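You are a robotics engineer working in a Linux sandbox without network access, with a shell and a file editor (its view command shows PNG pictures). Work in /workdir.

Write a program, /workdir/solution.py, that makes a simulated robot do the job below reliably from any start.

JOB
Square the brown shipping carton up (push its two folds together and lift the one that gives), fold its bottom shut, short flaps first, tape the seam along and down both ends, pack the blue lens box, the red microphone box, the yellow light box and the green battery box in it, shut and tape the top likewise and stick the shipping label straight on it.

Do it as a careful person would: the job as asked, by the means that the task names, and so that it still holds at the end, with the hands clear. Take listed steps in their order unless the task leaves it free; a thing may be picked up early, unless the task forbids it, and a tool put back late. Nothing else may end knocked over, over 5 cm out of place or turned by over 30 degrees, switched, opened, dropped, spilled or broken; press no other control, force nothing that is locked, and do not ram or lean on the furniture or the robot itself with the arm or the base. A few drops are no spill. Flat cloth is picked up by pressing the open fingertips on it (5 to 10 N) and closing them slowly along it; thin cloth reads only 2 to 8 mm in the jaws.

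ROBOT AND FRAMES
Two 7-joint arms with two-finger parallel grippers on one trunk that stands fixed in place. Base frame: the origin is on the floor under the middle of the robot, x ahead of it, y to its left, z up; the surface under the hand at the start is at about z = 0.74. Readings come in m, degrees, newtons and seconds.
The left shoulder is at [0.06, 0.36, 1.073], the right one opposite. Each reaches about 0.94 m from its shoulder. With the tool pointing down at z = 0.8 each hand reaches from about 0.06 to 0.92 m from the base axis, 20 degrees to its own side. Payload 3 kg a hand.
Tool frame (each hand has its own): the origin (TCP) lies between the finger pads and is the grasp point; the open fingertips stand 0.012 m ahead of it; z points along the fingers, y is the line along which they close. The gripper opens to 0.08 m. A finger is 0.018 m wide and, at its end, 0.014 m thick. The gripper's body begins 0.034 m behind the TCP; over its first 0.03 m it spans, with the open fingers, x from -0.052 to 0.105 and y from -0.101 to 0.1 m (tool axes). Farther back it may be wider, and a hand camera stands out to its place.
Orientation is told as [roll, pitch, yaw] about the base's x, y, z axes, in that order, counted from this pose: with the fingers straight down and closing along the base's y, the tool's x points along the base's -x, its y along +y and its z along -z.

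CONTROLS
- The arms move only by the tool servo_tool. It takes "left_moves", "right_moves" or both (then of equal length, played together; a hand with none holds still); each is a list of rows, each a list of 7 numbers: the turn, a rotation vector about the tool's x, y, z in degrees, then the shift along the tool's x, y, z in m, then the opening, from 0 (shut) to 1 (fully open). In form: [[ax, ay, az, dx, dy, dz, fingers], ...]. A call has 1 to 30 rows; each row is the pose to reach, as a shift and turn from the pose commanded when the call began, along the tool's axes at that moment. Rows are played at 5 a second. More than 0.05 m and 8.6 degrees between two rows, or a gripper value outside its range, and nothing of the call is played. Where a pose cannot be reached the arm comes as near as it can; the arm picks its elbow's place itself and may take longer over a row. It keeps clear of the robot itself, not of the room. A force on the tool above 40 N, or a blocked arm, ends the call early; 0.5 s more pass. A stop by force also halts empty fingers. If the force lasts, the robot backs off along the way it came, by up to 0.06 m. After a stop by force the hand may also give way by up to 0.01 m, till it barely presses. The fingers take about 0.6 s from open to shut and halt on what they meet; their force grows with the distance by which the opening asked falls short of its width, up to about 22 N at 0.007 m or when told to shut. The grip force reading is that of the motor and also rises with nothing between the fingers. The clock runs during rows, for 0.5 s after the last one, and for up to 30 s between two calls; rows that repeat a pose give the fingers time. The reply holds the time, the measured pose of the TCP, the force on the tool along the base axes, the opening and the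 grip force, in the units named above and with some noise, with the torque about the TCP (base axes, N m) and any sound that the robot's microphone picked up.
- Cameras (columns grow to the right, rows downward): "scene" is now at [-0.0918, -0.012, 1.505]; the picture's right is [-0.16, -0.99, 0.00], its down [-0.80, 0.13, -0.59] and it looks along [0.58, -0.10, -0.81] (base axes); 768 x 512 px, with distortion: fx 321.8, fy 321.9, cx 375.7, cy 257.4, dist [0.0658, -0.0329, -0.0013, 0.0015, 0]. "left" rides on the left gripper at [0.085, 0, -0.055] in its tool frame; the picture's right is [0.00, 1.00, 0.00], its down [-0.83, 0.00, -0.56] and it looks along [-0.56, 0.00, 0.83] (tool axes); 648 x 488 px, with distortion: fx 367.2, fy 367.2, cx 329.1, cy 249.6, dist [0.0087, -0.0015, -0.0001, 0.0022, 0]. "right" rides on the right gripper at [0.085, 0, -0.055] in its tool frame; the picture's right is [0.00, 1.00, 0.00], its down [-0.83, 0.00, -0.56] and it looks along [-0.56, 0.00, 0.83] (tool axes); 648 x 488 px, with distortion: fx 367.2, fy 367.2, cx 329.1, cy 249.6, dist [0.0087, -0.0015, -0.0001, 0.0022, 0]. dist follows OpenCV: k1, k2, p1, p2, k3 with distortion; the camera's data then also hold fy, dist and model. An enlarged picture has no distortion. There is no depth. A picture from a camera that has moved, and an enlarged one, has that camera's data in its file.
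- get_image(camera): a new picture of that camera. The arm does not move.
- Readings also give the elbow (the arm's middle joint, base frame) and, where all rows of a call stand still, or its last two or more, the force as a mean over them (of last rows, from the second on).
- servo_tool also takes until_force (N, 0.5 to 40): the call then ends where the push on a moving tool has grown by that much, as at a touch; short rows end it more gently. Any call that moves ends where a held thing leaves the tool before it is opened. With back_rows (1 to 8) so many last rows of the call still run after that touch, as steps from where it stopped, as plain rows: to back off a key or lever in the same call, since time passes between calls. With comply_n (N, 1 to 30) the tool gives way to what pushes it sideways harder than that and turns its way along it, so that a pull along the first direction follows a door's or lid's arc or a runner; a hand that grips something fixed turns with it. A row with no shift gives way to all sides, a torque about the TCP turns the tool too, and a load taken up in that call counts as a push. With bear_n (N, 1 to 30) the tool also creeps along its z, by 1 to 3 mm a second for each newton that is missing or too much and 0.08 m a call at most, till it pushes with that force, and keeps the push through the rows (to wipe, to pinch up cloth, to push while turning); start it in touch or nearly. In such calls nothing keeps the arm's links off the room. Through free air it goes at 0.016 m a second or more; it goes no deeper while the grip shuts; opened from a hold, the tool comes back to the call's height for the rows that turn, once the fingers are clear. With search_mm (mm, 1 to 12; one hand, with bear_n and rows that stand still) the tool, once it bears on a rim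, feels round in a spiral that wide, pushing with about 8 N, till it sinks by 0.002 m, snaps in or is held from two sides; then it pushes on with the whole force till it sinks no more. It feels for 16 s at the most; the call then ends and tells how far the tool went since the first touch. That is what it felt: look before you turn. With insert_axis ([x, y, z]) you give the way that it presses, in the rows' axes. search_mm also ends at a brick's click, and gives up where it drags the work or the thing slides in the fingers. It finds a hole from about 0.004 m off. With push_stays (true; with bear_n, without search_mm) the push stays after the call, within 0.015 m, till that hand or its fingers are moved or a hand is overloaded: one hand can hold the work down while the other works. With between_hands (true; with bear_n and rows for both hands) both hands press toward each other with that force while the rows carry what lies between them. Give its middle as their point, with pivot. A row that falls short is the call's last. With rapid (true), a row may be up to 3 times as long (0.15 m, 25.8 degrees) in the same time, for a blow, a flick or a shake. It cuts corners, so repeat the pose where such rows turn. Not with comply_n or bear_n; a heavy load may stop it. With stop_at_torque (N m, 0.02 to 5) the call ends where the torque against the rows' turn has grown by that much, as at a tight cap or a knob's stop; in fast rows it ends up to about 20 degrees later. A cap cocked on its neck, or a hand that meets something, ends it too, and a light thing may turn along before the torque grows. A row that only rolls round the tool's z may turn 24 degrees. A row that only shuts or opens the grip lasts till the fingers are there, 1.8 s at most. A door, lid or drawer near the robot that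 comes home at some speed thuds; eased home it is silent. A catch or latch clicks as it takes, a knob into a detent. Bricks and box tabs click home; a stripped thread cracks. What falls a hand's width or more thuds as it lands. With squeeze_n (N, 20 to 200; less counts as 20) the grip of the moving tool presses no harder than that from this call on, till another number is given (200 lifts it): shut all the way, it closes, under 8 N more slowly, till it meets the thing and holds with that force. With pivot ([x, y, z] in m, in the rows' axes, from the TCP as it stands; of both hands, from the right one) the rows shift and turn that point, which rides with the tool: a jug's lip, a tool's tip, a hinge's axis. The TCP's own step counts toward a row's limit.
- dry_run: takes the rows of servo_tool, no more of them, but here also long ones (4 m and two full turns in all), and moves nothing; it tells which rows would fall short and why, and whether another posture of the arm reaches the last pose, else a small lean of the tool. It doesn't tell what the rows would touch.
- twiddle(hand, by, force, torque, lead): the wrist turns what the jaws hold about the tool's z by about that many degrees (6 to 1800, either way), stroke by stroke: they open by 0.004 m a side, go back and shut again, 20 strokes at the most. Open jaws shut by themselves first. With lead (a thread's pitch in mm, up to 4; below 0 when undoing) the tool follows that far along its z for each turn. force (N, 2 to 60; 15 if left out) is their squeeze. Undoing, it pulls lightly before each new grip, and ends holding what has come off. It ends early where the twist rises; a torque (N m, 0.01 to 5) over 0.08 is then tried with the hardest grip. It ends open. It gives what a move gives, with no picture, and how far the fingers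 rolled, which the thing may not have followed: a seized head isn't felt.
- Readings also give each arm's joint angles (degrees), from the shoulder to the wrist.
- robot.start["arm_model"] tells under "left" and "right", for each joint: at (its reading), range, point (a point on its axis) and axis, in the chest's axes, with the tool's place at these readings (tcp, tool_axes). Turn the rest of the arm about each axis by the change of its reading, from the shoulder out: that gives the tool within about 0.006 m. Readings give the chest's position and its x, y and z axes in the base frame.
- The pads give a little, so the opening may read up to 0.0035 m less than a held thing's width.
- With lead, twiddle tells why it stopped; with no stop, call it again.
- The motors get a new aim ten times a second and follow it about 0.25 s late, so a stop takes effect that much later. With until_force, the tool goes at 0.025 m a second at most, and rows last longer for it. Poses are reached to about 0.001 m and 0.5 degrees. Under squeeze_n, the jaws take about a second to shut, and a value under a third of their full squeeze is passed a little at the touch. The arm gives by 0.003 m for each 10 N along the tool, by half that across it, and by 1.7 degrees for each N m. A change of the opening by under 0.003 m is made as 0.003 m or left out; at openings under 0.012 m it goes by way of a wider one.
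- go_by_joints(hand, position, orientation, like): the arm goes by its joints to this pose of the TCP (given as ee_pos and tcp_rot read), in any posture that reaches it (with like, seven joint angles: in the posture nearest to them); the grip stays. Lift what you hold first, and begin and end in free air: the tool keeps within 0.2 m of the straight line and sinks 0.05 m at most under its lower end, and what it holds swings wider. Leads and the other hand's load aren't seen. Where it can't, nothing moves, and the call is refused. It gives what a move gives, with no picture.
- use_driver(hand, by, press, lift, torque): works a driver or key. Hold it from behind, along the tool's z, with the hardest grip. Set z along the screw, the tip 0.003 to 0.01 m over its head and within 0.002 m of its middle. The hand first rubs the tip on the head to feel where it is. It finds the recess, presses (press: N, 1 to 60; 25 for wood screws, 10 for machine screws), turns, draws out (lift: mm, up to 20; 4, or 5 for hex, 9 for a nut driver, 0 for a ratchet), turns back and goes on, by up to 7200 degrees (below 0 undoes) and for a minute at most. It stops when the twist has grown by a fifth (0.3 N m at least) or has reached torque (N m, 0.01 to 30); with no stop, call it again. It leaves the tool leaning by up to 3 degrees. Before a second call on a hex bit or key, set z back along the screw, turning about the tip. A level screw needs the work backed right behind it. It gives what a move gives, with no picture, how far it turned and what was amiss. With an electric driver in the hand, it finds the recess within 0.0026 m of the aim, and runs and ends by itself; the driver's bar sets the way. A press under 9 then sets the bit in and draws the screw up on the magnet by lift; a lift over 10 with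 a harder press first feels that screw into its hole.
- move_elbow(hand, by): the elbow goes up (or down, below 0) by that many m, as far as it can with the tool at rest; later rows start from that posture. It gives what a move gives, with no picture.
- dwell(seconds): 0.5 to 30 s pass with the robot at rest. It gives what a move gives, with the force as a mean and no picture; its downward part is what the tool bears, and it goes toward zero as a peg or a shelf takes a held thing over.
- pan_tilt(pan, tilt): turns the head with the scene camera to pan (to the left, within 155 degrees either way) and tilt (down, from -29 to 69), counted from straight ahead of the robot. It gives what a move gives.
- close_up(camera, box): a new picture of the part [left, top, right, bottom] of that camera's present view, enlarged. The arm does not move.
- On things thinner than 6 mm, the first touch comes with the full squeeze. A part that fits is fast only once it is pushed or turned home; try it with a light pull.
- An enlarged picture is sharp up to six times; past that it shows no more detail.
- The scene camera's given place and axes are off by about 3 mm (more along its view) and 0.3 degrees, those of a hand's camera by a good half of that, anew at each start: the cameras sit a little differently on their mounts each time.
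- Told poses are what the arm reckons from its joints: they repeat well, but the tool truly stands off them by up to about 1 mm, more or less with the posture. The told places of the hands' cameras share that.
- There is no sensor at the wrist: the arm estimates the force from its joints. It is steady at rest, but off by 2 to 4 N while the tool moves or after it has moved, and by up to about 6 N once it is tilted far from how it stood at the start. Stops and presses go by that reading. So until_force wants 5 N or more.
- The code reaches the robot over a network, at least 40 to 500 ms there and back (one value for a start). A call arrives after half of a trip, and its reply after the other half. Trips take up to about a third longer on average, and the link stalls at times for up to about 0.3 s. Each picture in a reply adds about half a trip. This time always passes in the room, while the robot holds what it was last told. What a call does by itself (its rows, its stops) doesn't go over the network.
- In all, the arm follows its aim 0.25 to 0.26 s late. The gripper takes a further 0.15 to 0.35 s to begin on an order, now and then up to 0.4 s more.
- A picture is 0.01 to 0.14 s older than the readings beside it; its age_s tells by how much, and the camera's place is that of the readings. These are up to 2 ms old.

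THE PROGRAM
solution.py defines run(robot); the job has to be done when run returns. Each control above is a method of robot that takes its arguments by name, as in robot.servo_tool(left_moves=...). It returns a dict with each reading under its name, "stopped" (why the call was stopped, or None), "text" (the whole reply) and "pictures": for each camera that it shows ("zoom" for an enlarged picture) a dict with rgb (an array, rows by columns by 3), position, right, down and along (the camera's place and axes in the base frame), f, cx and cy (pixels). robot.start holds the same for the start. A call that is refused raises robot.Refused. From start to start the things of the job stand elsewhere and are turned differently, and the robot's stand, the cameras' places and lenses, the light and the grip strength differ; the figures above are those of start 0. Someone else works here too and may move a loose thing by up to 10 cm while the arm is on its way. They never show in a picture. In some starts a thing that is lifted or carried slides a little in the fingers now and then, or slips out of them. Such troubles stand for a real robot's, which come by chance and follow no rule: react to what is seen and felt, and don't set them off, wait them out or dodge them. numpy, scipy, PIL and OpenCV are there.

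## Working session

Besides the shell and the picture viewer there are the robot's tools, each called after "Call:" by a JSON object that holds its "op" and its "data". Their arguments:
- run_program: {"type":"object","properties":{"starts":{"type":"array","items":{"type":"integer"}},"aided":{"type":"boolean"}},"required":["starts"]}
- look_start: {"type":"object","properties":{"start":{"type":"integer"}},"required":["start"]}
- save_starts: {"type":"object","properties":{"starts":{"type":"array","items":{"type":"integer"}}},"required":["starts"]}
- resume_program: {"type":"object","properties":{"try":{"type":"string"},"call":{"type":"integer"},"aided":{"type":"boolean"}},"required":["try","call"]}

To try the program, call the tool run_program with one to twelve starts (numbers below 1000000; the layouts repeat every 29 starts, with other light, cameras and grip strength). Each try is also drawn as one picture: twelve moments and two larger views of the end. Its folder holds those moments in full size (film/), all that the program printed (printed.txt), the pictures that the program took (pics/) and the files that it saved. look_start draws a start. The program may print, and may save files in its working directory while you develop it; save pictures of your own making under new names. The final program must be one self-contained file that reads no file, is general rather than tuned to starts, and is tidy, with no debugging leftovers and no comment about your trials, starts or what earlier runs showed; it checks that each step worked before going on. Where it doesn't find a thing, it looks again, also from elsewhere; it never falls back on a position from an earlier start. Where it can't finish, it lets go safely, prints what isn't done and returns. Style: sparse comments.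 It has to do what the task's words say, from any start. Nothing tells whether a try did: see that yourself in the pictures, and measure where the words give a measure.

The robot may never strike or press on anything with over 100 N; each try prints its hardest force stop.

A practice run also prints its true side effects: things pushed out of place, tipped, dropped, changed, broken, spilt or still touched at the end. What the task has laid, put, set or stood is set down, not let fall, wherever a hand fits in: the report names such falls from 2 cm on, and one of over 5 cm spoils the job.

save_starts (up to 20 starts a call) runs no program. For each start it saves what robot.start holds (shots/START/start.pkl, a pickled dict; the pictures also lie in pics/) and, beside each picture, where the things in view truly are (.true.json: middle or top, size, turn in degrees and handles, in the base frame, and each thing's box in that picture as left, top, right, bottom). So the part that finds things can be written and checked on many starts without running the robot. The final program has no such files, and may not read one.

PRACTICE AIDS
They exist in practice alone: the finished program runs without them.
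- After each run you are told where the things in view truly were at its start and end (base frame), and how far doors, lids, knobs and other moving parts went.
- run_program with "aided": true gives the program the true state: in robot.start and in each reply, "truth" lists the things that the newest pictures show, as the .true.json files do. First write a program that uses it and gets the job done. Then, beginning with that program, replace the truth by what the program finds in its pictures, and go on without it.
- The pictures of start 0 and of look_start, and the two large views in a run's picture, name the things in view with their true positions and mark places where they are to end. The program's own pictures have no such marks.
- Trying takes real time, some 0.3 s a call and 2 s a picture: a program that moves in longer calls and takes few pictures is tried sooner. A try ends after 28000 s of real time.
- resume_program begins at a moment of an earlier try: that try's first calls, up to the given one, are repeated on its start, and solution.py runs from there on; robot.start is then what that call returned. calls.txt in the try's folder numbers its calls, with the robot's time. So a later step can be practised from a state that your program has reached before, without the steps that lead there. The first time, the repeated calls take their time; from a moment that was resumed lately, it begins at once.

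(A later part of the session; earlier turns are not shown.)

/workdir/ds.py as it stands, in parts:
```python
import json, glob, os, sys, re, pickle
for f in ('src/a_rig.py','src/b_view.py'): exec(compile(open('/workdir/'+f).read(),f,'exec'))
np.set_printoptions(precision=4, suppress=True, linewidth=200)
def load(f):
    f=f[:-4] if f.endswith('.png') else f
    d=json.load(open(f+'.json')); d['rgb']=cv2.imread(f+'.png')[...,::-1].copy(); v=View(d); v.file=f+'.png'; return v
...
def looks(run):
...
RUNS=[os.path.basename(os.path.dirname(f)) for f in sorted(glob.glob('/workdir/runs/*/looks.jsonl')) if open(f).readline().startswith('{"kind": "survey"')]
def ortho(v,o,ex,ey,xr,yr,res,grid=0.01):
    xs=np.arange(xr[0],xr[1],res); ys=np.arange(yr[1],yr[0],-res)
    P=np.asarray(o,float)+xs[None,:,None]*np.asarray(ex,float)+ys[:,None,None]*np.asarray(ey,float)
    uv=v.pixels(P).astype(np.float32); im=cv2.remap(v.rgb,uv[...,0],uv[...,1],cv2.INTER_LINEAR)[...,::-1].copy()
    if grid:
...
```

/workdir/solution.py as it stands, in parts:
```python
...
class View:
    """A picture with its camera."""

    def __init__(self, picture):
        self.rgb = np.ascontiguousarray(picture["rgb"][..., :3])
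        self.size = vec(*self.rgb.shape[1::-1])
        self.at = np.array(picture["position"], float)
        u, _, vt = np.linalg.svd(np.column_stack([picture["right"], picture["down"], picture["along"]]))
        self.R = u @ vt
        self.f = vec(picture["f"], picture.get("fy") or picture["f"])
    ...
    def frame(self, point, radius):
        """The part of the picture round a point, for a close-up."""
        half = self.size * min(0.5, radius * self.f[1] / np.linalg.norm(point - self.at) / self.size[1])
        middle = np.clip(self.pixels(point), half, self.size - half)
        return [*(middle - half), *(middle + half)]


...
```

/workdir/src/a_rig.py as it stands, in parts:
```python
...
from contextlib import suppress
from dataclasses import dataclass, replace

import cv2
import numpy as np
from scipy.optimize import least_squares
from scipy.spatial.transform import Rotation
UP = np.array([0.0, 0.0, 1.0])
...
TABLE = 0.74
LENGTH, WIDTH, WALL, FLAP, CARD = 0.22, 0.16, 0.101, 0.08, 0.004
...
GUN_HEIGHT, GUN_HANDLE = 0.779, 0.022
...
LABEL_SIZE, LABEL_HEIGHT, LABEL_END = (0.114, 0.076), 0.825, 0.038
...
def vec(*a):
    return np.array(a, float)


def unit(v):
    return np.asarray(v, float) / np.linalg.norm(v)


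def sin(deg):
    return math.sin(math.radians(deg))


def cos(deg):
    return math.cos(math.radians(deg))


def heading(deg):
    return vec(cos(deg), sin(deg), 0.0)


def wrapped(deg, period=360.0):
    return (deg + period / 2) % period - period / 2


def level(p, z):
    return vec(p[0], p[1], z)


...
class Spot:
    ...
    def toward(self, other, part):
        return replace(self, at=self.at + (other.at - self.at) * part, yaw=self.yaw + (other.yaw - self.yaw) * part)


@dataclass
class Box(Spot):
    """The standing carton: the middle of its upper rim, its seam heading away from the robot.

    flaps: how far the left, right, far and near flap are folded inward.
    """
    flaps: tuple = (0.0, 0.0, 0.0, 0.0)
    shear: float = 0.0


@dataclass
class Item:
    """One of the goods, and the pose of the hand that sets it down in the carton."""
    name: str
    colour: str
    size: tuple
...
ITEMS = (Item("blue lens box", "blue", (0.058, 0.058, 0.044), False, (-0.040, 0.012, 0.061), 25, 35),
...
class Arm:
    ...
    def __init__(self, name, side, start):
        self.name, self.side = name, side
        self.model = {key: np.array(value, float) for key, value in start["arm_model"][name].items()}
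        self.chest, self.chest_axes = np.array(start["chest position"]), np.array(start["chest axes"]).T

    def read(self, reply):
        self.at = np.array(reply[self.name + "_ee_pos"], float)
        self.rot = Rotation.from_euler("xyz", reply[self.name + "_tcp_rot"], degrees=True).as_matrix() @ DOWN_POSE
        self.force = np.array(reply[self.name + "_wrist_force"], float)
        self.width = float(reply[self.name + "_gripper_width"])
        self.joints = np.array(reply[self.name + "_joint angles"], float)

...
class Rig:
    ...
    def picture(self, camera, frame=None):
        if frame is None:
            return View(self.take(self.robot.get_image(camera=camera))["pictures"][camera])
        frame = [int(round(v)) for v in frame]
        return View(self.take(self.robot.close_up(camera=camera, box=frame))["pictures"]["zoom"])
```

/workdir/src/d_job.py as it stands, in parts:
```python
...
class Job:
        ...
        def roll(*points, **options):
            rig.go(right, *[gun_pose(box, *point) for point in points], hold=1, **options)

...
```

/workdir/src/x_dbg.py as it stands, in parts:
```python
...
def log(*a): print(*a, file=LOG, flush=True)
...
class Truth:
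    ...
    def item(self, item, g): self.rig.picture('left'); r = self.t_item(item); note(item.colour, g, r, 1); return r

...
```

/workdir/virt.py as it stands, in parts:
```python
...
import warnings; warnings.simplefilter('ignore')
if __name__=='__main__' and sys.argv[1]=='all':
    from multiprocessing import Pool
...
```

```bash
cd /workdir && cat > src/b_view.py <<'E'
# Hue, its tolerance (degrees) and strength, in the plane of log(red/green) and log(green/blue).
COLOURS = {"card": (56, 18, 0.35), "red": (3, 22, 0.7), "yellow": (80, 11, 0.85), "green": (146, 35, 0.7), "blue": (238, 30, 0.62)}


class View:
    """A picture with its camera."""

    def __init__(self, picture):
        self.rgb = np.ascontiguousarray(picture["rgb"][..., :3])
        self.size = vec(*self.rgb.shape[1::-1])
        self.at = np.array(picture["position"], float)
        u, _, vt = np.linalg.svd(np.column_stack([picture["right"], picture["down"], picture["along"]]))
        self.R = u @ vt
        self.f = vec(picture["f"], picture.get("fy") or picture["f"])
        self.centre = vec(picture["cx"], picture["cy"])
        self.dist = np.zeros(5) if picture.get("dist") is None else np.array(picture["dist"], float)
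        logs = np.log(cv2.GaussianBlur(self.rgb.astype(np.float32), (0, 0), 0.7) + 6)
        ratios = logs[..., :2] - logs[..., 1:]
        grey = (np.abs(ratios).max(-1) < 0.2) & (logs[..., 1] >= np.median(logs[..., 1]))
        if not grey.any():
            grey = ~grey
        ratios -= np.median(ratios[grey], 0)
        self.hue = np.degrees(np.arctan2(ratios[..., 1], ratios[..., 0]))
        self.chroma = np.linalg.norm(ratios, axis=-1)
        self.bright = np.exp(logs[..., 1] - np.median(logs[..., 1][grey]))

    def pixels(self, points):
        c = (np.asarray(points, float) - self.at) @ self.R
        depth = np.maximum(c[..., 2], 1e-6)
        x, y = np.clip(c[..., 0] / depth, -1.6, 1.6), np.clip(c[..., 1] / depth, -1.6, 1.6)
        k1, k2, p1, p2, k3 = self.dist
        r2 = x * x + y * y
        k = 1 + r2 * (k1 + r2 * (k2 + r2 * k3))
        u = x * k + 2 * p1 * x * y + p2 * (r2 + 2 * x * x)
        v = y * k + p1 * (r2 + 2 * y * y) + 2 * p2 * x * y
        return np.stack([u, v], -1) * self.f + self.centre

    def scale(self, point):
        """Pixels per metre at a point."""
        return self.f[1] / max(0.05, (point - self.at) @ self.R[:, 2])

    def frame(self, point, radius):
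        """The part of the picture round a point, for a close-up."""
        half = self.size * min(0.5, radius * self.scale(point) / self.size[1])
        middle = np.clip(self.pixels(point), half, self.size - half)
        return [*(middle - half), *(middle + half)]

    def tint(self, colour):
        """How far each pixel has a colour, from 0 to 1."""
        if colour == "white":
            return np.clip((self.bright - 0.55) / 0.25, 0, 1) * np.clip((0.24 - self.chroma) / 0.12, 0, 1)
        hue, tolerance, strength = COLOURS[colour]
        return np.clip(2 * self.chroma / strength - 0.5, 0, 1) * (np.abs(wrapped(self.hue - hue)) < tolerance)

    def patch(self, image, points):
        return sample(image, self.pixels(points))

    def outline(self, parts, step):
        """Points on the outline of a union of convex parts, as weights on their corners, and its outward normals."""
        corners = self.pixels(np.vstack(parts))
        body = np.zeros(self.rgb.shape[:2], np.uint8)
        weights, normals, first, each = [], [], 0, np.eye(len(corners))
        for part in parts:
            hull = first + cv2.convexHull(corners[first:first + len(part)].astype(np.float32), returnPoints=False)[:, 0]
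            first += len(part)
            cv2.fillConvexPoly(body, np.round(corners[hull] * 16).astype(np.int32), 1, shift=4)
            for i, j in zip(hull, np.roll(hull, -1)):
                edge = corners[j] - corners[i]
                count = round(np.linalg.norm(edge) / step)
                for t in (np.arange(count) + 0.5) / max(1, count):
                    weights.append(each[i] * (1 - t) + each[j] * t)
                    normals.append(unit(vec(edge[1], -edge[0])))
        weights, normals = np.reshape(weights, (-1, len(corners))), np.reshape(normals, (-1, 2))
        points = self.pixels(weights @ np.vstack(parts))
        keep = ((points > 4) & (points < self.size - 5)).all(1)
        keep &= sample(body.astype(np.float32), points + 2.5 * normals) < 0.3
        return weights[keep], normals[keep]


def sample(image, pixels):
    return map_coordinates(image, [pixels[..., 1], pixels[..., 0]], order=1, mode="nearest")


def grid(spot, ahead, left, up=(0.0,)):
    """All points at these distances from a spot."""
    a, b, c = (v[..., None] for v in np.meshgrid(ahead, left, up, indexing="ij"))
    return spot.at + a * spot.ahead + b * spot.left + c * UP


def block(spot, ahead, left, up):
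    return grid(spot, ahead, left, up).reshape(-1, 3)


def disc(centre, radius, up):
    return np.array([centre + radius * heading(a) + z * UP for a in range(0, 360, 15) for z in up])


def both_ways(length):
    return -length / 2, length / 2


def flat_shape(spot):
    return [block(spot, both_ways(WALL + 2 * FLAP), both_ways(LENGTH + WIDTH + CARD), (0, 2.5 * CARD))]


def gun_shape(spot):
    return [block(spot, (-0.118, 0.017), both_ways(GUN_HANDLE), (-0.013, 0.013)),
            disc(spot.at + 0.0713 * spot.ahead + 0.027 * spot.left, 0.036, (0.024, 0.026))]


def label_shape(spot):
    return [block(spot, *map(both_ways, LABEL_SIZE), (0.0,))]


def carton_shape(box):
    ahead, across = box.ahead, heading(box.yaw + 90 + box.shear)
    parts = [np.array([level(box.at + x * ahead + y * across, z) for x in both_ways(LENGTH + 2 * CARD)
                       for y in both_ways(WIDTH + 2 * CARD) for z in (TABLE, box.at[2] - CARD / 2)])]
    sides = (across, ahead, WIDTH, LENGTH, 0), (ahead, across, LENGTH, WIDTH, CARD)
    for (out, along, span, width, drop), angles in zip(sides, (box.flaps[:2], box.flaps[2:])):
        for sign, angle in zip((1, -1), angles):
            crease = box.at + sign * out * (span + CARD) / 2 - drop * UP
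            rise, face = UP * cos(angle) - sign * out * sin(angle), sign * out * cos(angle) + UP * sin(angle)
            parts.append(np.array([crease + r * rise + w * along + t * face for r in (0, FLAP) for w in both_ways(width) for t in both_ways(CARD)]))
    return parts


@dataclass
class Model:
    """A thing's colour and convex parts; print narrower than gaps is taken for its colour."""
    colour: str
    shape: object
    area: float
    gaps: float = 0.0

    def tint(self, view, point):
        size = 2 * round(self.gaps * view.scale(point) / 2) + 1
        return cv2.morphologyEx(view.tint(self.colour).astype(np.float32), cv2.MORPH_CLOSE, np.ones((size, size), np.uint8))

    def edges(self, view, tint, spot, reach):
        """For points on the model's outline, where the colour ends, within reach pixels."""
        parts = self.shape(spot)
        weights, normals = view.outline(parts, max(3.0, 0.025 * math.sqrt(self.area) * view.scale(spot.at)))
        points = view.pixels(weights @ np.vstack(parts))
        offsets, half = np.linspace(-1.5 * reach, 1.5 * reach, 61), 10
        total = np.cumsum(sample(tint, points[:, None] + offsets[:, None] * normals[:, None]), 1)
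        drop = (2 * total[:, half:-half] - total[:, :-2 * half] - total[:, 2 * half:]) / half
        offsets = offsets[half:-half] + reach / 40
        best = np.argmax(drop - 0.1 * np.abs(offsets) / reach, 1)
        found = (drop[np.arange(len(best)), best] > 0.45) & (np.abs(offsets[best]) < 0.95 * reach)
        return weights[found], normals[found], (points + offsets[best, None] * normals)[found], len(found)

    def fit(self, views, guess):
        """The pose that lays the model's outline on the colour's edges, and the share of the outline that lies there."""
        tints, spot = [self.tint(view, guess.at) for view in views], guess
        span = 0.25 * math.sqrt(self.area) * views[0].scale(guess.at)
        for reach in np.geomspace(max(8.0, span), 4.0, 6):
            edges = [self.edges(view, tint, spot, reach) for view, tint in zip(views, tints)]
            if sum(len(e[0]) for e in edges) < 12:
                return guess, 0.0

            def misses(change):
                corners = np.vstack(self.shape(guess.changed(change)))
                gaps = [((view.pixels(w @ corners) - p) * n).sum(1) for view, (w, n, p, _) in zip(views, edges)]
                return np.concatenate(gaps + [0.01 * reach * change])

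            change = least_squares(misses, spot.since(guess), loss="cauchy", f_scale=reach / 4, max_nfev=8).x
            spot = guess.changed(change)
        return spot, (np.abs(misses(change)[:-len(change)]) < 2).sum() / sum(e[3] for e in edges)

    def blobs(self, view, guess, radius):
        """Patches of the colour round a guess that have about the thing's size, the nearest first."""
        cell, span = 0.003, np.arange(-radius, radius, 0.003)
        points = grid(guess, span, span)[:, :, 0]
        pixels = view.pixels(points)
        mask = (sample(self.tint(view, guess.at), pixels) > 0.5) & ((pixels > 0) & (pixels < view.size - 1)).all(-1)
        _, _, stats, middles = cv2.connectedComponentsWithStats(mask.astype(np.uint8))
        spots = [replace(guess, at=points[round(row), round(column)]) for size, (column, row) in zip(stats[1:, 4], middles[1:])
                 if 0.4 < size * cell ** 2 / self.area < 4]
        return sorted(spots, key=guess.apart)

    def find(self, views, guess, radius=0.2, turns=(0, 30, -30)):
        """The thing at or round a guess, or None."""
        best = self.fit(views, guess)
        if best[1] < 0.7:
            for start, angle in product(self.blobs(views[0], guess, radius + math.sqrt(self.area))[:4], turns):
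                best = max(best, self.fit(views, replace(start, yaw=start.yaw + angle)), key=lambda fit: fit[1])
                if best[1] >= 0.7:
                    break
        self.score = best[1]
        return best[0] if best[1] >= 0.5 else None


def item_model(item):
    return Model(item.colour, lambda spot: [block(spot, *map(both_ways, item.size))], item.size[0] * item.size[1], 0.016)


FLAT = Model("card", flat_shape, 0.1)
CARTON = Model("card", carton_shape, 0.06)
GUN = Model("red", gun_shape, 0.005)
LABEL = Model("white", label_shape, 0.0087, 0.012)


E
python3 - <<'E'
s=open('src/a_rig.py').read()
def rep(a,b):
    global s
    assert s.count(a)==1,(a,s.count(a)); s=s.replace(a,b)
rep("from dataclasses import dataclass, replace\n","from dataclasses import dataclass, replace\nfrom itertools import product\n")
rep("from scipy.optimize","from scipy.ndimage import map_coordinates\nfrom scipy.optimize")
rep("""(other.yaw - self.yaw) * part)
""","""(other.yaw - self.yaw) * part)

    def since(self, other):
        \"\"\"The change from another spot, in millimetres and degrees.\"\"\"
        return vec(*1000 * (self.at - other.at)[:2], self.yaw - other.yaw)

    def changed(self, by):
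        return replace(self, at=self.at + level(by, 0) / 1000, yaw=self.yaw + by[2])
""")
rep("""    shear: float = 0.0
""","""    shear: float = 0.0

    def since(self, other):
        return vec(*super().since(other), self.shear - other.shear, *np.subtract(self.flaps, other.flaps))

    def changed(self, by):
        return replace(super().changed(by), shear=self.shear + by[3], flaps=tuple(self.flaps + by[4:]))
""")
open('src/a_rig.py','w').write(s)
E
cat > pe.py <<'E'
"""pe.py kinds [noise_mm noise_deg]: perception errors on recorded looks"""
exec(open('/workdir/ds.py').read())
import time
from multiprocessing import Pool
kinds=sys.argv[1].split(','); nm,nd=(float(a) for a in (sys.argv[2:4] or (0,0)))
def model(k): return {'flat':FLAT,'carton':CARTON,'gun':GUN,'label':LABEL}.get(k) or item_model([i for i in ITEMS if i.colour==k][0])
def one(a):
    i,l=a; rng=np.random.default_rng(i); k=l['kind']; V=[load(f) for f in l['files'][:2]]; g=l['guess']; t=l['true']
    g=replace(g,at=level(g.at+nm/1000*heading(rng.uniform(0,360)),t.at[2]),yaw=g.yaw+nd*rng.uniform(-1,1))
    M=model(k); t0=time.time(); r=M.find(V,g); dt=time.time()-t0
    if r is None: return l,None,M.score,dt
    d=r.since(t); d[:2]=1000*(r.at-t.at)@t.ahead,1000*(r.at-t.at)@t.left
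    if k=='carton': d[3]=r.shear+t.shear*SH(t)
    return l,d,M.score,dt
SH=lambda t:1
if __name__=='__main__':
    L=[l for r in RUNS for l in looks(r) if l['kind'] in kinds]
    with Pool(2) as P: R=P.map(one,list(enumerate(L)))
    G={}
    for l,d,s,dt in R:
        t=l['true']; key=l['kind']+(' %.2f %d %d'%(t.at[2],round(t.flaps[0]/45)*45,round(t.flaps[2]/45)*45) if l['kind']=='carton' else '')
        if d is None or np.abs(d[:3]).max()>5 or s<.6: print('BAD',key,l['files'][0][14:],d,'%.2f'%s)
        if d is not None: G.setdefault(key,[]).append([s,dt,*d])
    np.set_printoptions(precision=1)
    for k,x in G.items():
        x=np.array(x); print('%-20s n%d score %.2f/%.2f t%.1f'%(k,len(x),x[:,0].min(),np.median(x[:,0]),x[:,1].max()),'mean',x[:,2:].mean(0),'sd',x[:,2:].std(0))
E
time python3 pe.py flat,carton,gun,label,blue,red,yellow,green
```

```text
BAD flat 039_start30/pics/005_left.png None 0.45
BAD flat 039_start30/pics/015_left.png None 0.46
BAD carton 0.92 0 0 039_start30/pics/038_left.png [-1.277   1.7807 -0.3499  1.5895 -0.8521  0.8808  1.2925  2.2026] 0.54
BAD carton 0.92 0 90 039_start30/pics/049_left.png [ 2.4598  3.101  -0.2077 -1.8674  1.2406  0.2292 57.0595 -1.1996] 0.57
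BAD carton 0.92 45 90 039_start30/pics/057_left.png [ -2.7722   2.8062  -0.2321   1.8887   1.1772   0.6017 -12.2815  -3.8   ] 0.53
BAD carton 0.92 45 90 039_start30/pics/071_left.png [ 2.916   3.5962  0.2281 -2.1914  1.0488  0.0088 -4.6651 -4.5386] 0.55
BAD carton 0.92 90 90 039_start30/pics/109_left.png [ 2.3015  2.951   1.2923 -2.1649 -3.6395 -7.051  -6.3357 -8.4726] 0.59
BAD carton 0.84 -45 0 039_start30/pics/190_left.png [-3.0512  3.4076 -0.1644  6.8946 44.7488 -0.789  -0.7274  1.5937] 0.55
BAD carton 0.84 45 90 039_start30/pics/209_left.png [ -2.9129   3.8836  -0.4984   4.8777   1.2907   0.1075 -10.5236   0.2   ] 0.51
BAD flat 039_start34/pics/005_left.png [-1.0718 -3.5052 -0.948 ] 0.53
BAD flat 039_start34/pics/015_left.png None 0.49
BAD carton 0.92 0 90 039_start34/pics/048_left.png [  0.4979   1.7379   0.3083  -0.6112  -1.1887   1.863   14.4285 -42.5441] 0.57
BAD carton 0.92 45 90 039_start34/pics/056_left.png [-0.7679  1.0854  0.2107 -1.4114 -0.5015  0.4068 -4.9    -3.7   ] 0.55
BAD carton 0.92 45 90 039_start34/pics/070_left.png [ 1.2065  0.9262 -0.0102 -0.0205  0.1047 -0.0096  0.1     0.    ] 0.52
BAD flat 041_start30/pics/005_left.png None 0.45
BAD flat 041_start34/pics/005_left.png [-1.0808 -3.8502 -0.9311] 0.52
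BAD flat 041_start34/pics/015_left.png None 0.47
BAD carton 0.92 0 90 041_start34/pics/048_left.png [  0.0058   0.9394  -0.0775  -0.5121  -0.3753   2.015    6.1549 -38.7443] 0.60
BAD carton 0.92 45 90 041_start34/pics/056_left.png [-0.5971  0.092  -0.2219 -0.9177 -0.1391  0.0758 -4.9999 -3.3   ] 0.56
BAD carton 0.92 45 90 041_start34/pics/070_left.png [-1.3964 -0.6409  0.8085 -1.3479 -0.5364  0.4509 -6.6266  0.    ] 0.60
BAD carton 0.92 90 90 041_start34/pics/116_left.png [-0.922   0.1634  1.3558 -1.0828 -5.2308 -8.8225 -8.8671 -6.8364] 0.60
BAD carton 0.84 -45 0 041_start34/pics/201_left.png [ 0.3786  2.1167  0.2396  3.6069 40.5498  0.4441 -0.7029 -0.7574] 0.59
BAD flat 041_start35/pics/005_left.png None 0.43
BAD flat 041_start35/pics/015_left.png None 0.40
BAD flat 041_start39/pics/005_left.png None 0.47
BAD flat 041_start39/pics/015_left.png None 0.45
BAD flat 041_start49/pics/005_left.png None 0.41
BAD flat 041_start49/pics/015_left.png None 0.40
BAD flat 041_start50/pics/005_left.png None 0.39
BAD flat 041_start50/pics/014_left.png None 0.37
BAD carton 0.92 0 0 041_start50/pics/037_left.png [ 0.7242 -0.0717 -0.5169 -2.0203  4.0833  0.7772  3.6881  0.1538] 0.60
BAD carton 0.92 0 90 041_start50/pics/048_left.png [ 1.7157 -0.7927 -0.862  -0.1523  2.4056  0.0896 -3.3503  3.4   ] 0.57
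BAD carton 0.92 90 90 041_start50/pics/114_left.png [ -1.921    0.0555   0.1907  -3.4876  45.7129  -6.1873 -33.8552  -3.6291] 0.57
BAD flat 042_start30/pics/008_left.png None 0.47
BAD flat 042_start30/pics/022_left.png [ 1.7198 -2.1701 -0.6293] 0.51
BAD carton 0.92 0 0 042_start30/pics/047_left.png [ 1.6999 -0.0759  0.733  -1.289  -1.1749  2.3774  2.5248 -0.4385] 0.57
BAD carton 0.92 0 90 042_start30/pics/059_left.png [  2.2162   2.459    0.5353  -1.9328   0.9823   0.356   11.0953 -15.7251] 0.57
BAD carton 0.92 45 90 042_start30/pics/067_left.png [  2.288    1.6856   0.4589  -1.9021   0.8724   0.7023  -2.0967 -10.1403] 0.53
BAD carton 0.92 45 90 042_start30/pics/082_left.png [-0.3877  2.9365  0.0677  3.9541  1.164   0.0302  0.      0.    ] 0.53
BAD carton 0.92 90 90 042_start30/pics/128_left.png [ 1.7484  2.2428  0.8844 -1.8578 -3.5446 -4.5995 -8.3175 -7.5653] 0.57
BAD carton 0.84 0 0 042_start30/pics/145_left.png [-1.9509 -2.6452  0.2419  3.5097 -1.866   4.8665  0.4697  1.5072] 0.59
BAD carton 0.84 -45 0 042_start30/pics/154_left.png [-2.9515  3.6179 -0.3416  6.6058 44.2113 -1.0174 -0.9875  1.776 ] 0.56
BAD flat 042_start34/pics/005_left.png [-1.3115 -3.345  -1.0874] 0.56
BAD flat 042_start34/pics/019_left.png None 0.46
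BAD carton 0.92 0 90 042_start34/pics/055_left.png [  0.2665   1.2613  -0.1618  -0.5053  -0.0572   2.3779 -25.5138 -28.9795] 0.58
BAD carton 0.92 45 90 042_start34/pics/063_left.png [-0.8759  0.0269  0.113  -1.1568 -0.6045  0.7464 -5.38   -3.6   ] 0.55
BAD carton 0.92 45 90 042_start34/pics/078_left.png [-1.0306 -0.7726  0.8837 -1.2745 -0.5461  0.0411  0.      0.    ] 0.57
BAD carton 0.92 90 90 042_start34/pics/126_left.png [ -0.8689   0.1105   1.5766  -1.0569  -7.7159 -11.3585  -7.4383  -7.5812] 0.60
BAD flat 042_start47/pics/005_left.png None 0.44
BAD flat 042_start47/pics/017_left.png None 0.42
BAD flat 042_start50/pics/008_left.png None 0.40
BAD flat 042_start50/pics/019_left.png None 0.39
BAD carton 0.92 0 90 042_start50/pics/056_left.png [ 1.4681 -0.3847 -0.1934  0.0166  2.9264 -0.097  -8.6256  8.2853] 0.59
BAD blue 042_start50/pics/160_left.png [ 1.3122 -0.3167  0.0846] 0.59
BAD flat 046_start30/pics/008_left.png None 0.47
BAD flat 046_start30/pics/022_left.png None 0.49
BAD carton 0.92 0 0 046_start30/pics/047_left.png [ 2.6969  0.6374  1.1217 -0.9956 -0.9483  2.8288  3.4703 -0.7081] 0.55
BAD carton 0.92 0 90 046_start30/pics/059_left.png [  4.4978   3.5366   0.5071  -0.6465   1.4587   0.2638  24.6475 -57.6122] 0.57
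BAD carton 0.92 45 90 046_start30/pics/067_left.png [ 2.2805  2.7976 -0.234  -1.7037  1.2409  0.641  -5.1    -4.    ] 0.54
BAD carton 0.92 45 90 046_start30/pics/080_left.png [-0.6915  3.0035 -0.3233  4.1038  0.9955  0.6625  0.      0.    ] 0.57
BAD carton 0.92 90 90 046_start30/pics/125_left.png [ 2.2971  2.7063  0.6402 -1.8547 -4.0321 -4.8043 -8.3365 -7.2623] 0.56
BAD flat 046_start34/pics/005_left.png [-1.3115 -3.345  -1.0874] 0.56
BAD flat 046_start34/pics/018_left.png None 0.49
BAD carton 0.92 45 90 046_start34/pics/077_left.png [  0.6656   1.534    0.2697  -1.1478   0.1078  -0.3988   0.     -13.0466] 0.57
BAD carton 0.92 90 90 046_start34/pics/122_left.png [  0.046    0.6385   0.6755  -0.6355  -5.8709 -10.8542  -6.1803  -8.8018] 0.60
BAD carton 0.84 45 90 046_start34/pics/230_left.png [ -0.0427   1.2536   1.638    0.824   -0.2579  -0.1072 -16.7628   0.4   ] 0.58
BAD carton 0.84 45 90 046_start34/pics/242_left.png [-0.2994  0.8258  1.1947  1.0669 -0.3173 -0.2115  0.      0.    ] 0.56
BAD flat 046_start35/pics/006_left.png None 0.44
BAD flat 046_start35/pics/019_left.png None 0.41
BAD carton 0.92 0 0 046_start35/pics/043_left.png [ 0.7347  0.3624  0.1939 -0.4689  3.6623  0.3856  2.1157  1.0855] 0.58
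BAD carton 0.92 0 90 046_start35/pics/056_left.png [-1.418  -2.9408 -0.2761 -1.2985 -0.1954  0.6413  1.1    22.0109] 0.56
BAD carton 0.92 45 90 046_start35/pics/067_left.png [  0.2375  -1.2646  -0.8677   4.2537   1.2321   0.504  -12.7446  -4.3   ] 0.59
BAD carton 0.92 45 90 046_start35/pics/084_left.png [ 1.3139 -3.328  -0.1192  4.4104  0.568   0.88   -5.1027  0.    ] 0.57
BAD carton 0.92 90 90 046_start35/pics/128_left.png [ 0.1476  0.2634  0.8019 -1.8149 82.8363 -4.262  -6.6328 -5.3161] 0.56
BAD carton 0.84 0 0 046_start35/pics/145_left.png [ 2.5603  1.4908 -0.2201  4.7762  5.0404 -2.055   3.2032  0.8234] 0.60
BAD carton 0.84 -45 0 046_start35/pics/154_left.png [-4.1385 -3.4271  0.1065  4.6021 -1.4068  0.6914 -1.4493  5.3916] 0.56
BAD carton 0.84 -45 0 046_start35/pics/212_left.png [-4.3741 -3.5979  0.0703  4.3899 44.5106  0.8194 -1.6614  5.7064] 0.57
BAD carton 0.84 45 90 046_start35/pics/235_left.png [-1.7466 -3.8935 -0.3851  0.8199  0.336   0.9673 -6.2972 -5.5868] 0.55
BAD carton 0.84 45 90 046_start35/pics/246_left.png [-3.4058 -4.2209  0.0364  2.4791  0.1764  0.5875 -8.7914  0.    ] 0.56
BAD carton 0.84 90 90 046_start35/pics/312_left.png [ 1.3499  1.1073 -0.1909  0.3866  6.5058 -3.1365 -1.5477 -2.831 ] 0.59
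BAD flat 046_start47/pics/005_left.png None 0.42
BAD flat 046_start47/pics/018_left.png None 0.41
BAD carton 0.92 0 0 046_start47/pics/043_left.png [ 1.5585 -0.1504  1.1592 -2.6673  3.4823  4.0331  3.1087 -0.1596] 0.58
BAD carton 0.92 0 90 046_start47/pics/055_left.png [  3.3209  -0.3413   1.3551  -1.2329   1.0139   2.0179 101.2157 -33.8807] 0.55
BAD carton 0.92 45 90 046_start47/pics/063_left.png [-0.2487  0.9654 -0.4857 -3.6539  1.9399  1.2284 -4.8    -7.6651] 0.54
BAD carton 0.92 45 90 046_start47/pics/079_left.png [-0.0714 -0.1785  0.3116 -4.1183  1.6191  1.0519  0.     -4.5776] 0.60
BAD carton 0.92 90 90 046_start47/pics/125_left.png [ 0.0467  1.7259  0.6128 -3.645  34.2459 -3.2251 -3.5824 -5.0885] 0.57
BAD carton 0.84 -45 0 046_start47/pics/153_left.png [ 3.6921 -2.036  -0.0651  4.5529 -1.8538  0.9722  4.7994 -2.07  ] 0.58
BAD carton 0.84 45 90 046_start47/pics/240_left.png [-0.5554 -0.6498  0.7759  4.331   1.6122  1.9898 -1.8848  0.2   ] 0.55
BAD carton 0.84 45 90 046_start47/pics/252_left.png [  3.5256  -0.6174   0.6699   1.4233   1.1396   1.5202  -6.8163 -22.9324] 0.54
carton 0.92 0 0      n11 score 0.54/0.60 t0.7 mean [ 0.4  0.4  0.2 -0.9 -0.3  0.7  2.  -0. ] sd [1.1 0.5 0.5 1.  3.3 1.7 1.  1.2]
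carton 0.92 0 90     n11 score 0.55/0.57 t0.7 mean [  1.3   0.8   0.1  -0.9   0.7   1.1  15.6 -18.8] sd [ 1.7  1.8  0.6  0.6  1.2  0.9 33.8 23.4]
carton 0.92 45 90    n22 score 0.52/0.57 t0.7 mean [ 0.1  0.9 -0.  -0.6  0.9  0.4 -3.8 -4.4] sd [1.4 1.6 0.4 2.6 1.  0.4 3.6 4.6]
gun                  n16 score 0.85/0.92 t0.1 mean [-1.3  0.7  0.1] sd [1.5 1.9 0.2]
carton 0.92 90 90    n11 score 0.56/0.59 t0.7 mean [ 0.1  1.1  0.8 -2.  15.5 -7.1 -9.6 -6.5] sd [ 1.4  1.1  0.4  1.  29.   2.7  7.8  1.7]
carton 0.84 0 0      n10 score 0.59/0.62 t0.7 mean [-0.8  0.2  0.4  3.8  0.4  0.8  0.8  0.9] sd [2.  1.7 0.6 0.6 3.9 2.4 1.9 1.5]
carton 0.84 -45 0    n17 score 0.55/0.61 t0.7 mean [ 0.   0.5  0.2  4.2 25.   7.6  1.2  0.2] sd [ 2.6  2.2  0.4  1.  21.8 16.6  2.6  2.4]
blue                 n8 score 0.59/0.63 t0.1 mean [-0.4 -0.1  0.1] sd [1.6 0.8 0.3]
red                  n8 score 0.93/1.00 t0.0 mean [-0.2  0.2  0.1] sd [1.8 1.  0.1]
yellow               n8 score 0.81/0.94 t0.0 mean [0.3 0.2 0.1] sd [1.1 1.  0.1]
green                n8 score 0.70/0.72 t0.0 mean [-0.  -0.4  0.1] sd [1.9 0.8 0.1]
carton 0.84 45 90    n8 score 0.51/0.56 t0.7 mean [-0.5 -0.4  0.4  2.1  0.7  0.7 -6.3 -4.2] sd [2.1 2.5 0.8 1.5 0.8 0.7 5.5 7.5]
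flat                 n5 score 0.51/0.53 t0.2 mean [-0.6 -3.2 -0.9] sd [1.2 0.6 0.2]
carton 0.84 90 90    n6 score 0.59/0.65 t0.7 mean [-0.   0.7  0.4  1.6 22.2 -4.4 -2.7 -4.1] sd [ 0.8  0.5  0.9  1.5 33.4  1.3  1.2  1.7]
label                n4 score 0.60/0.78 t0.1 mean [-0.4 -0.1  0.2] sd [1.8 0.9 0.1]
real	0m41.953s
user	1m22.477s
sys	0m0.391s
```

```bash
cd /workdir; ls; wc -l src/*; cat b.sh; cat src/a_rig.py
```

```text
__pycache__
b.sh
back.json
dev
ds.py
fitns.py
ik1.py
ik2.py
ik3.py
ik_sw.py
ik_tape.py
ik_tape2.py
ik_tape3.py
lab_ik.py
lay.py
leaf.py
lg.sh
m1.py
mk.sh
pe.py
pics
runs
sheet.py
shots
solution.py
src
start0
swiv.py
t1.py
tools.py
v
va.sh
virt.py
  300 src/a_rig.py
  203 src/b_view.py
  424 src/d_job.py
  128 src/x_dbg.py
 1055 total
#!/bin/bash
# b.sh [extra files]: development build
cd /workdir; cat src/a_rig.py src/b_view.py $(ls src/c_*.py 2>/dev/null) src/d_job.py src/x_dbg.py "$@" > solution.py && python3 -m py_compile solution.py
"""Set up, tape, pack, tape and label a shipping carton with two arms."""
import math
from contextlib import suppress
from dataclasses import dataclass, replace
from itertools import product

import cv2
import numpy as np
from scipy.ndimage import map_coordinates
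from scipy.optimize import least_squares
from scipy.spatial.transform import Rotation

UP = np.array([0.0, 0.0, 1.0])
DOWN_POSE = np.diag([-1.0, 1.0, -1.0])
TIP = 0.012

TABLE = 0.74
LENGTH, WIDTH, WALL, FLAP, CARD = 0.22, 0.16, 0.101, 0.08, 0.004
HIGH_RIM = TABLE + FLAP + WALL + 0.001  # upside down, standing on its top flaps
LOW_RIM = TABLE + WALL + CARD / 2
GUN_HEIGHT, GUN_HANDLE = 0.779, 0.022
GUN_ROLLER = (0.176, -0.0318)  # ahead of and beside the grasp point
LABEL_SIZE, LABEL_HEIGHT, LABEL_END = (0.114, 0.076), 0.825, 0.038
TRAY_FLOOR = 0.744


class Failed(Exception):
    pass


def vec(*a):
    return np.array(a, float)


def unit(v):
    return np.asarray(v, float) / np.linalg.norm(v)


def sin(deg):
    return math.sin(math.radians(deg))


def cos(deg):
    return math.cos(math.radians(deg))


def heading(deg):
    return vec(cos(deg), sin(deg), 0.0)


def wrapped(deg, period=360.0):
    return (deg + period / 2) % period - period / 2


def level(p, z):
    return vec(p[0], p[1], z)


def turn(axis, deg):
    return Rotation.from_rotvec(unit(axis) * math.radians(deg)).as_matrix()


def rotvec(R):
    return np.degrees(Rotation.from_matrix(R).as_rotvec())


def axes(z, y):
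    return np.column_stack([np.cross(y, z), y, z])


def leaning(out, tilt, camera=None):
    """A downward hand whose wrist leans toward out; its camera is on that side unless told."""
    camera = out if camera is None else camera
    return turn(np.cross(UP, out), tilt) @ axes(-UP, np.cross(camera, UP))


def raised(poses, dz):
    return {a: (p[0] + dz * UP,) + tuple(p[1:]) for a, p in poses.items()}


@dataclass
class Spot:
    """Where a thing is and which way it is turned."""
    at: np.ndarray
    yaw: float

    @property
    def ahead(self):
        return heading(self.yaw)

    @property
    def left(self):
        return heading(self.yaw + 90)

    def apart(self, other):
        return float(np.linalg.norm((self.at - other.at)[:2]))

    def toward(self, other, part):
        return replace(self, at=self.at + (other.at - self.at) * part, yaw=self.yaw + (other.yaw - self.yaw) * part)

    def since(self, other):
        """The change from another spot, in millimetres and degrees."""
        return vec(*1000 * (self.at - other.at)[:2], self.yaw - other.yaw)

    def changed(self, by):
        return replace(self, at=self.at + level(by, 0) / 1000, yaw=self.yaw + by[2])


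@dataclass
class Box(Spot):
    """The standing carton: the middle of its upper rim, its seam heading away from the robot.

    flaps: how far the left, right, far and near flap are folded inward.
    """
    flaps: tuple = (0.0, 0.0, 0.0, 0.0)
    shear: float = 0.0

    def since(self, other):
        return vec(*super().since(other), self.shear - other.shear, *np.subtract(self.flaps, other.flaps))

    def changed(self, by):
        return replace(super().changed(by), shear=self.shear + by[3], flaps=tuple(self.flaps + by[4:]))


@dataclass
class Item:
    """One of the goods, and the pose of the hand that sets it down in the carton."""
    name: str
    colour: str
    size: tuple
    by_ends: bool
    place: tuple
    lean: float
    tip: float = 0.0

    @property
    def grip(self):
        return self.size[0 if self.by_ends else 1]


# The hand fits only along the carton's middle, so the first box is tipped toward one end
# and the last two are laid on the second.
ITEMS = (Item("blue lens box", "blue", (0.058, 0.058, 0.044), False, (-0.040, 0.012, 0.061), 25, 35),
         Item("red microphone box", "red", (0.100, 0.044, 0.032), False, (0.004, -0.004, 0.042), 22),
         Item("yellow light box", "yellow", (0.085, 0.052, 0.030), False, (0.002, 0.028, 0.072), 25),
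         Item("green battery box", "green", (0.066, 0.044, 0.028), True, (0.000, -0.041, 0.070), -5))


class Arm:
    """An arm's readings (at, rot, force, width) and its commanded pose (p, R, g)."""

    def __init__(self, name, side, start):
        self.name, self.side = name, side
        self.model = {key: np.array(value, float) for key, value in start["arm_model"][name].items()}
        self.chest, self.chest_axes = np.array(start["chest position"]), np.array(start["chest axes"]).T

    def read(self, reply):
        self.at = np.array(reply[self.name + "_ee_pos"], float)
        self.rot = Rotation.from_euler("xyz", reply[self.name + "_tcp_rot"], degrees=True).as_matrix() @ DOWN_POSE
        self.force = np.array(reply[self.name + "_wrist_force"], float)
        self.width = float(reply[self.name + "_gripper_width"])
        self.joints = np.array(reply[self.name + "_joint angles"], float)

    def sync(self):
        self.p, self.R = self.at.copy(), self.rot.copy()

    def forward(self, joints):
        """The tool's place and axes at these joint angles, and its Jacobian."""
        R, t, points, spins = self.chest_axes, self.chest, [], []
        for point, axis, change in zip(self.model["point"], self.model["axis"], joints - self.model["at"]):
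            points.append(R @ point + t)
            spins.append(R @ unit(axis))
            R = R @ turn(axis, change)
            t = points[-1] - R @ point
        at = R @ self.model["tcp"] + t
        return at, R @ self.model["tool_axes"].T, np.hstack([np.cross(spins, at - np.array(points)), spins]).T

    def posture(self, twist):
        """Joint angles for the commanded pose with the upper arm twisted so far and the wrist bent, or None."""
        now, free = self.joints, [0, 1, 3, 4, 5, 6]
        for roll in (now[4], 90, -90):
            q = vec(wrapped(now[0] + now[2] - twist), now[1] * cos(now[2] - twist), twist, now[3], roll, max(30, now[5]), now[6] + now[4] - roll)
            for _ in range(50):
                q = np.clip(q, *(self.model["range"] + (2, -2)).T)
                at, rot, J = self.forward(q)
                error, J = np.concatenate([self.p - at, np.radians(rotvec(self.R @ rot.T))]), J[:, free]
                if np.linalg.norm(error) < 5e-4 and q[5] > 0:
                    return q
                step = J.T @ np.linalg.solve(J @ J.T + 1e-5 * np.eye(6), error)
                q[free] += np.degrees(step) * 0.3 / max(0.3, np.abs(step).max())
        return None


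class Rig:
    """Both arms, moved through waypoints in the base frame."""

    def __init__(self, robot):
        self.robot = robot
        self.left, self.right = self.arms = Arm("left", 1, robot.start), Arm("right", -1, robot.start)
        self.heard = []
        self.take(robot.start)
        for arm in self.arms:
            arm.sync()
            arm.g = min(1.0, arm.width / 0.08)

    def take(self, reply):
        if "left_ee_pos" in reply:
            for arm in self.arms:
                arm.read(reply)
        return reply

    def move(self, paths, speed=0.2, spin=40.0, hold=0, slack=0.006, may_stop=False, **options):
        """Play waypoints (place, axes, opening; None keeps) for one or both arms."""
        now = {arm: (arm.p, arm.R, arm.g) for arm in paths}
        rows = []
        for i in range(max(map(len, paths.values()))):
            goal, steps = {}, 1
            for arm, path in paths.items():
                point = (tuple(path[i] if i < len(path) else ()) + (None,) * 3)[:3]
                p, R, _ = goal[arm] = tuple(old if new is None else new for new, old in zip(point, now[arm]))
                seconds = max(np.linalg.norm(p - now[arm][0]) / speed, np.linalg.norm(rotvec(R @ now[arm][1].T)) / spin)
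                steps = max(steps, math.ceil(5 * seconds - 1e-6))
            rows += [{arm: self.between(now[arm], goal[arm], k / steps) for arm in paths} for k in range(1, steps + 1)]
            now = goal
        rows += [now] * hold
        size = math.ceil(len(rows) / math.ceil(len(rows) / 30))
        for first in range(0, len(rows), size):
            why = self.play(rows[first:first + size], slack, options)
            if why and not may_stop:
                raise Failed(why)
            if why:
                return why
        return None

    @staticmethod
    def between(a, b, part):
        spin = Rotation.from_matrix(b[1] @ a[1].T).as_rotvec()
        return a[0] + (b[0] - a[0]) * part, Rotation.from_rotvec(spin * part).as_matrix() @ a[1], b[2]

    def play(self, rows, slack, options):
        moves = {}
        for arm in rows[0]:
            moves[arm.name + "_moves"] = [[round(float(v), 5) for v in (*rotvec(arm.R.T @ R), *(arm.R.T @ (p - arm.p)), g)]
                                          for p, R, g in (row[arm] for row in rows)]
        reply = self.take(self.robot.servo_tool(**moves, **options))
        self.heard += [line for line in reply["text"].split("\n") if line.startswith("heard")]
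        why = reply["stopped"]
        for arm, pose in rows[-1].items():
            arm.p, arm.R, arm.g = pose
            if reply["stopped"] or arm.name + " hand out of reach" in reply["text"]:
                arm.sync()
                if np.linalg.norm(arm.p - pose[0]) > slack:
                    why = why or "the %s hand could not reach its goal" % arm.name
        return why

    def both(self, *poses, **options):
        return self.move({arm: [pose[arm] for pose in poses] for arm in poses[0]}, **options)

    def go(self, arm, *path, **options):
        return self.move({arm: list(path)}, **options)

    def grip(self, arm, opening):
        self.go(arm, (None, None, min(1.0, opening / 0.08)), hold=4)

    def ready(self, *poses, twist=0.0, **options):
        """Go through free air, then bring each elbow up (twist 0) or outward for the work that follows."""
        self.both(*poses, hold=1, slack=0.05, **options)
        for arm, pose in poses[-1].items():
            short = np.linalg.norm(pose[0] - arm.at) > 0.003
            if short or abs(arm.joints[2] - twist) > 15 or arm.joints[5] < 0:
                arm.p, arm.R = pose[:2]
                like = arm.posture(twist)
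                angles = Rotation.from_matrix(arm.R @ DOWN_POSE).as_euler("xyz", degrees=True)
                with suppress(self.robot.Refused):
                    if like is not None:
                        self.take(self.robot.go_by_joints(hand=arm.name, position=arm.p.tolist(), orientation=angles.tolist(), like=like.tolist()))
                if np.linalg.norm(arm.p - arm.at) > 0.003:
                    arm.sync()

    def bear(self, poses, force):
        """Bring fingertips down on something, and on until they press with about that force."""
        free = {arm: arm.force[2] for arm in poses}
        self.both(raised(poses, 0.01), speed=0.06)
        self.both(poses, speed=0.015, hold=1)
        for _ in range(3):
            missing = {arm: force - arm.force[2] + free[arm] for arm in poses}
            if max(map(abs, missing.values())) < 3:
                break
            self.both({arm: (arm.p - np.clip(0.0004 * lack, -0.003, 0.003) * UP,) for arm, lack in missing.items()}, speed=0.015, hold=1)

    def hears(self, sound):
        return any(sound in line for line in self.heard)

    def picture(self, camera, frame=None):
        if frame is None:
            return View(self.take(self.robot.get_image(camera=camera))["pictures"][camera])
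        frame = [int(round(v)) for v in frame]
        return View(self.take(self.robot.close_up(camera=camera, box=frame))["pictures"]["zoom"])
```

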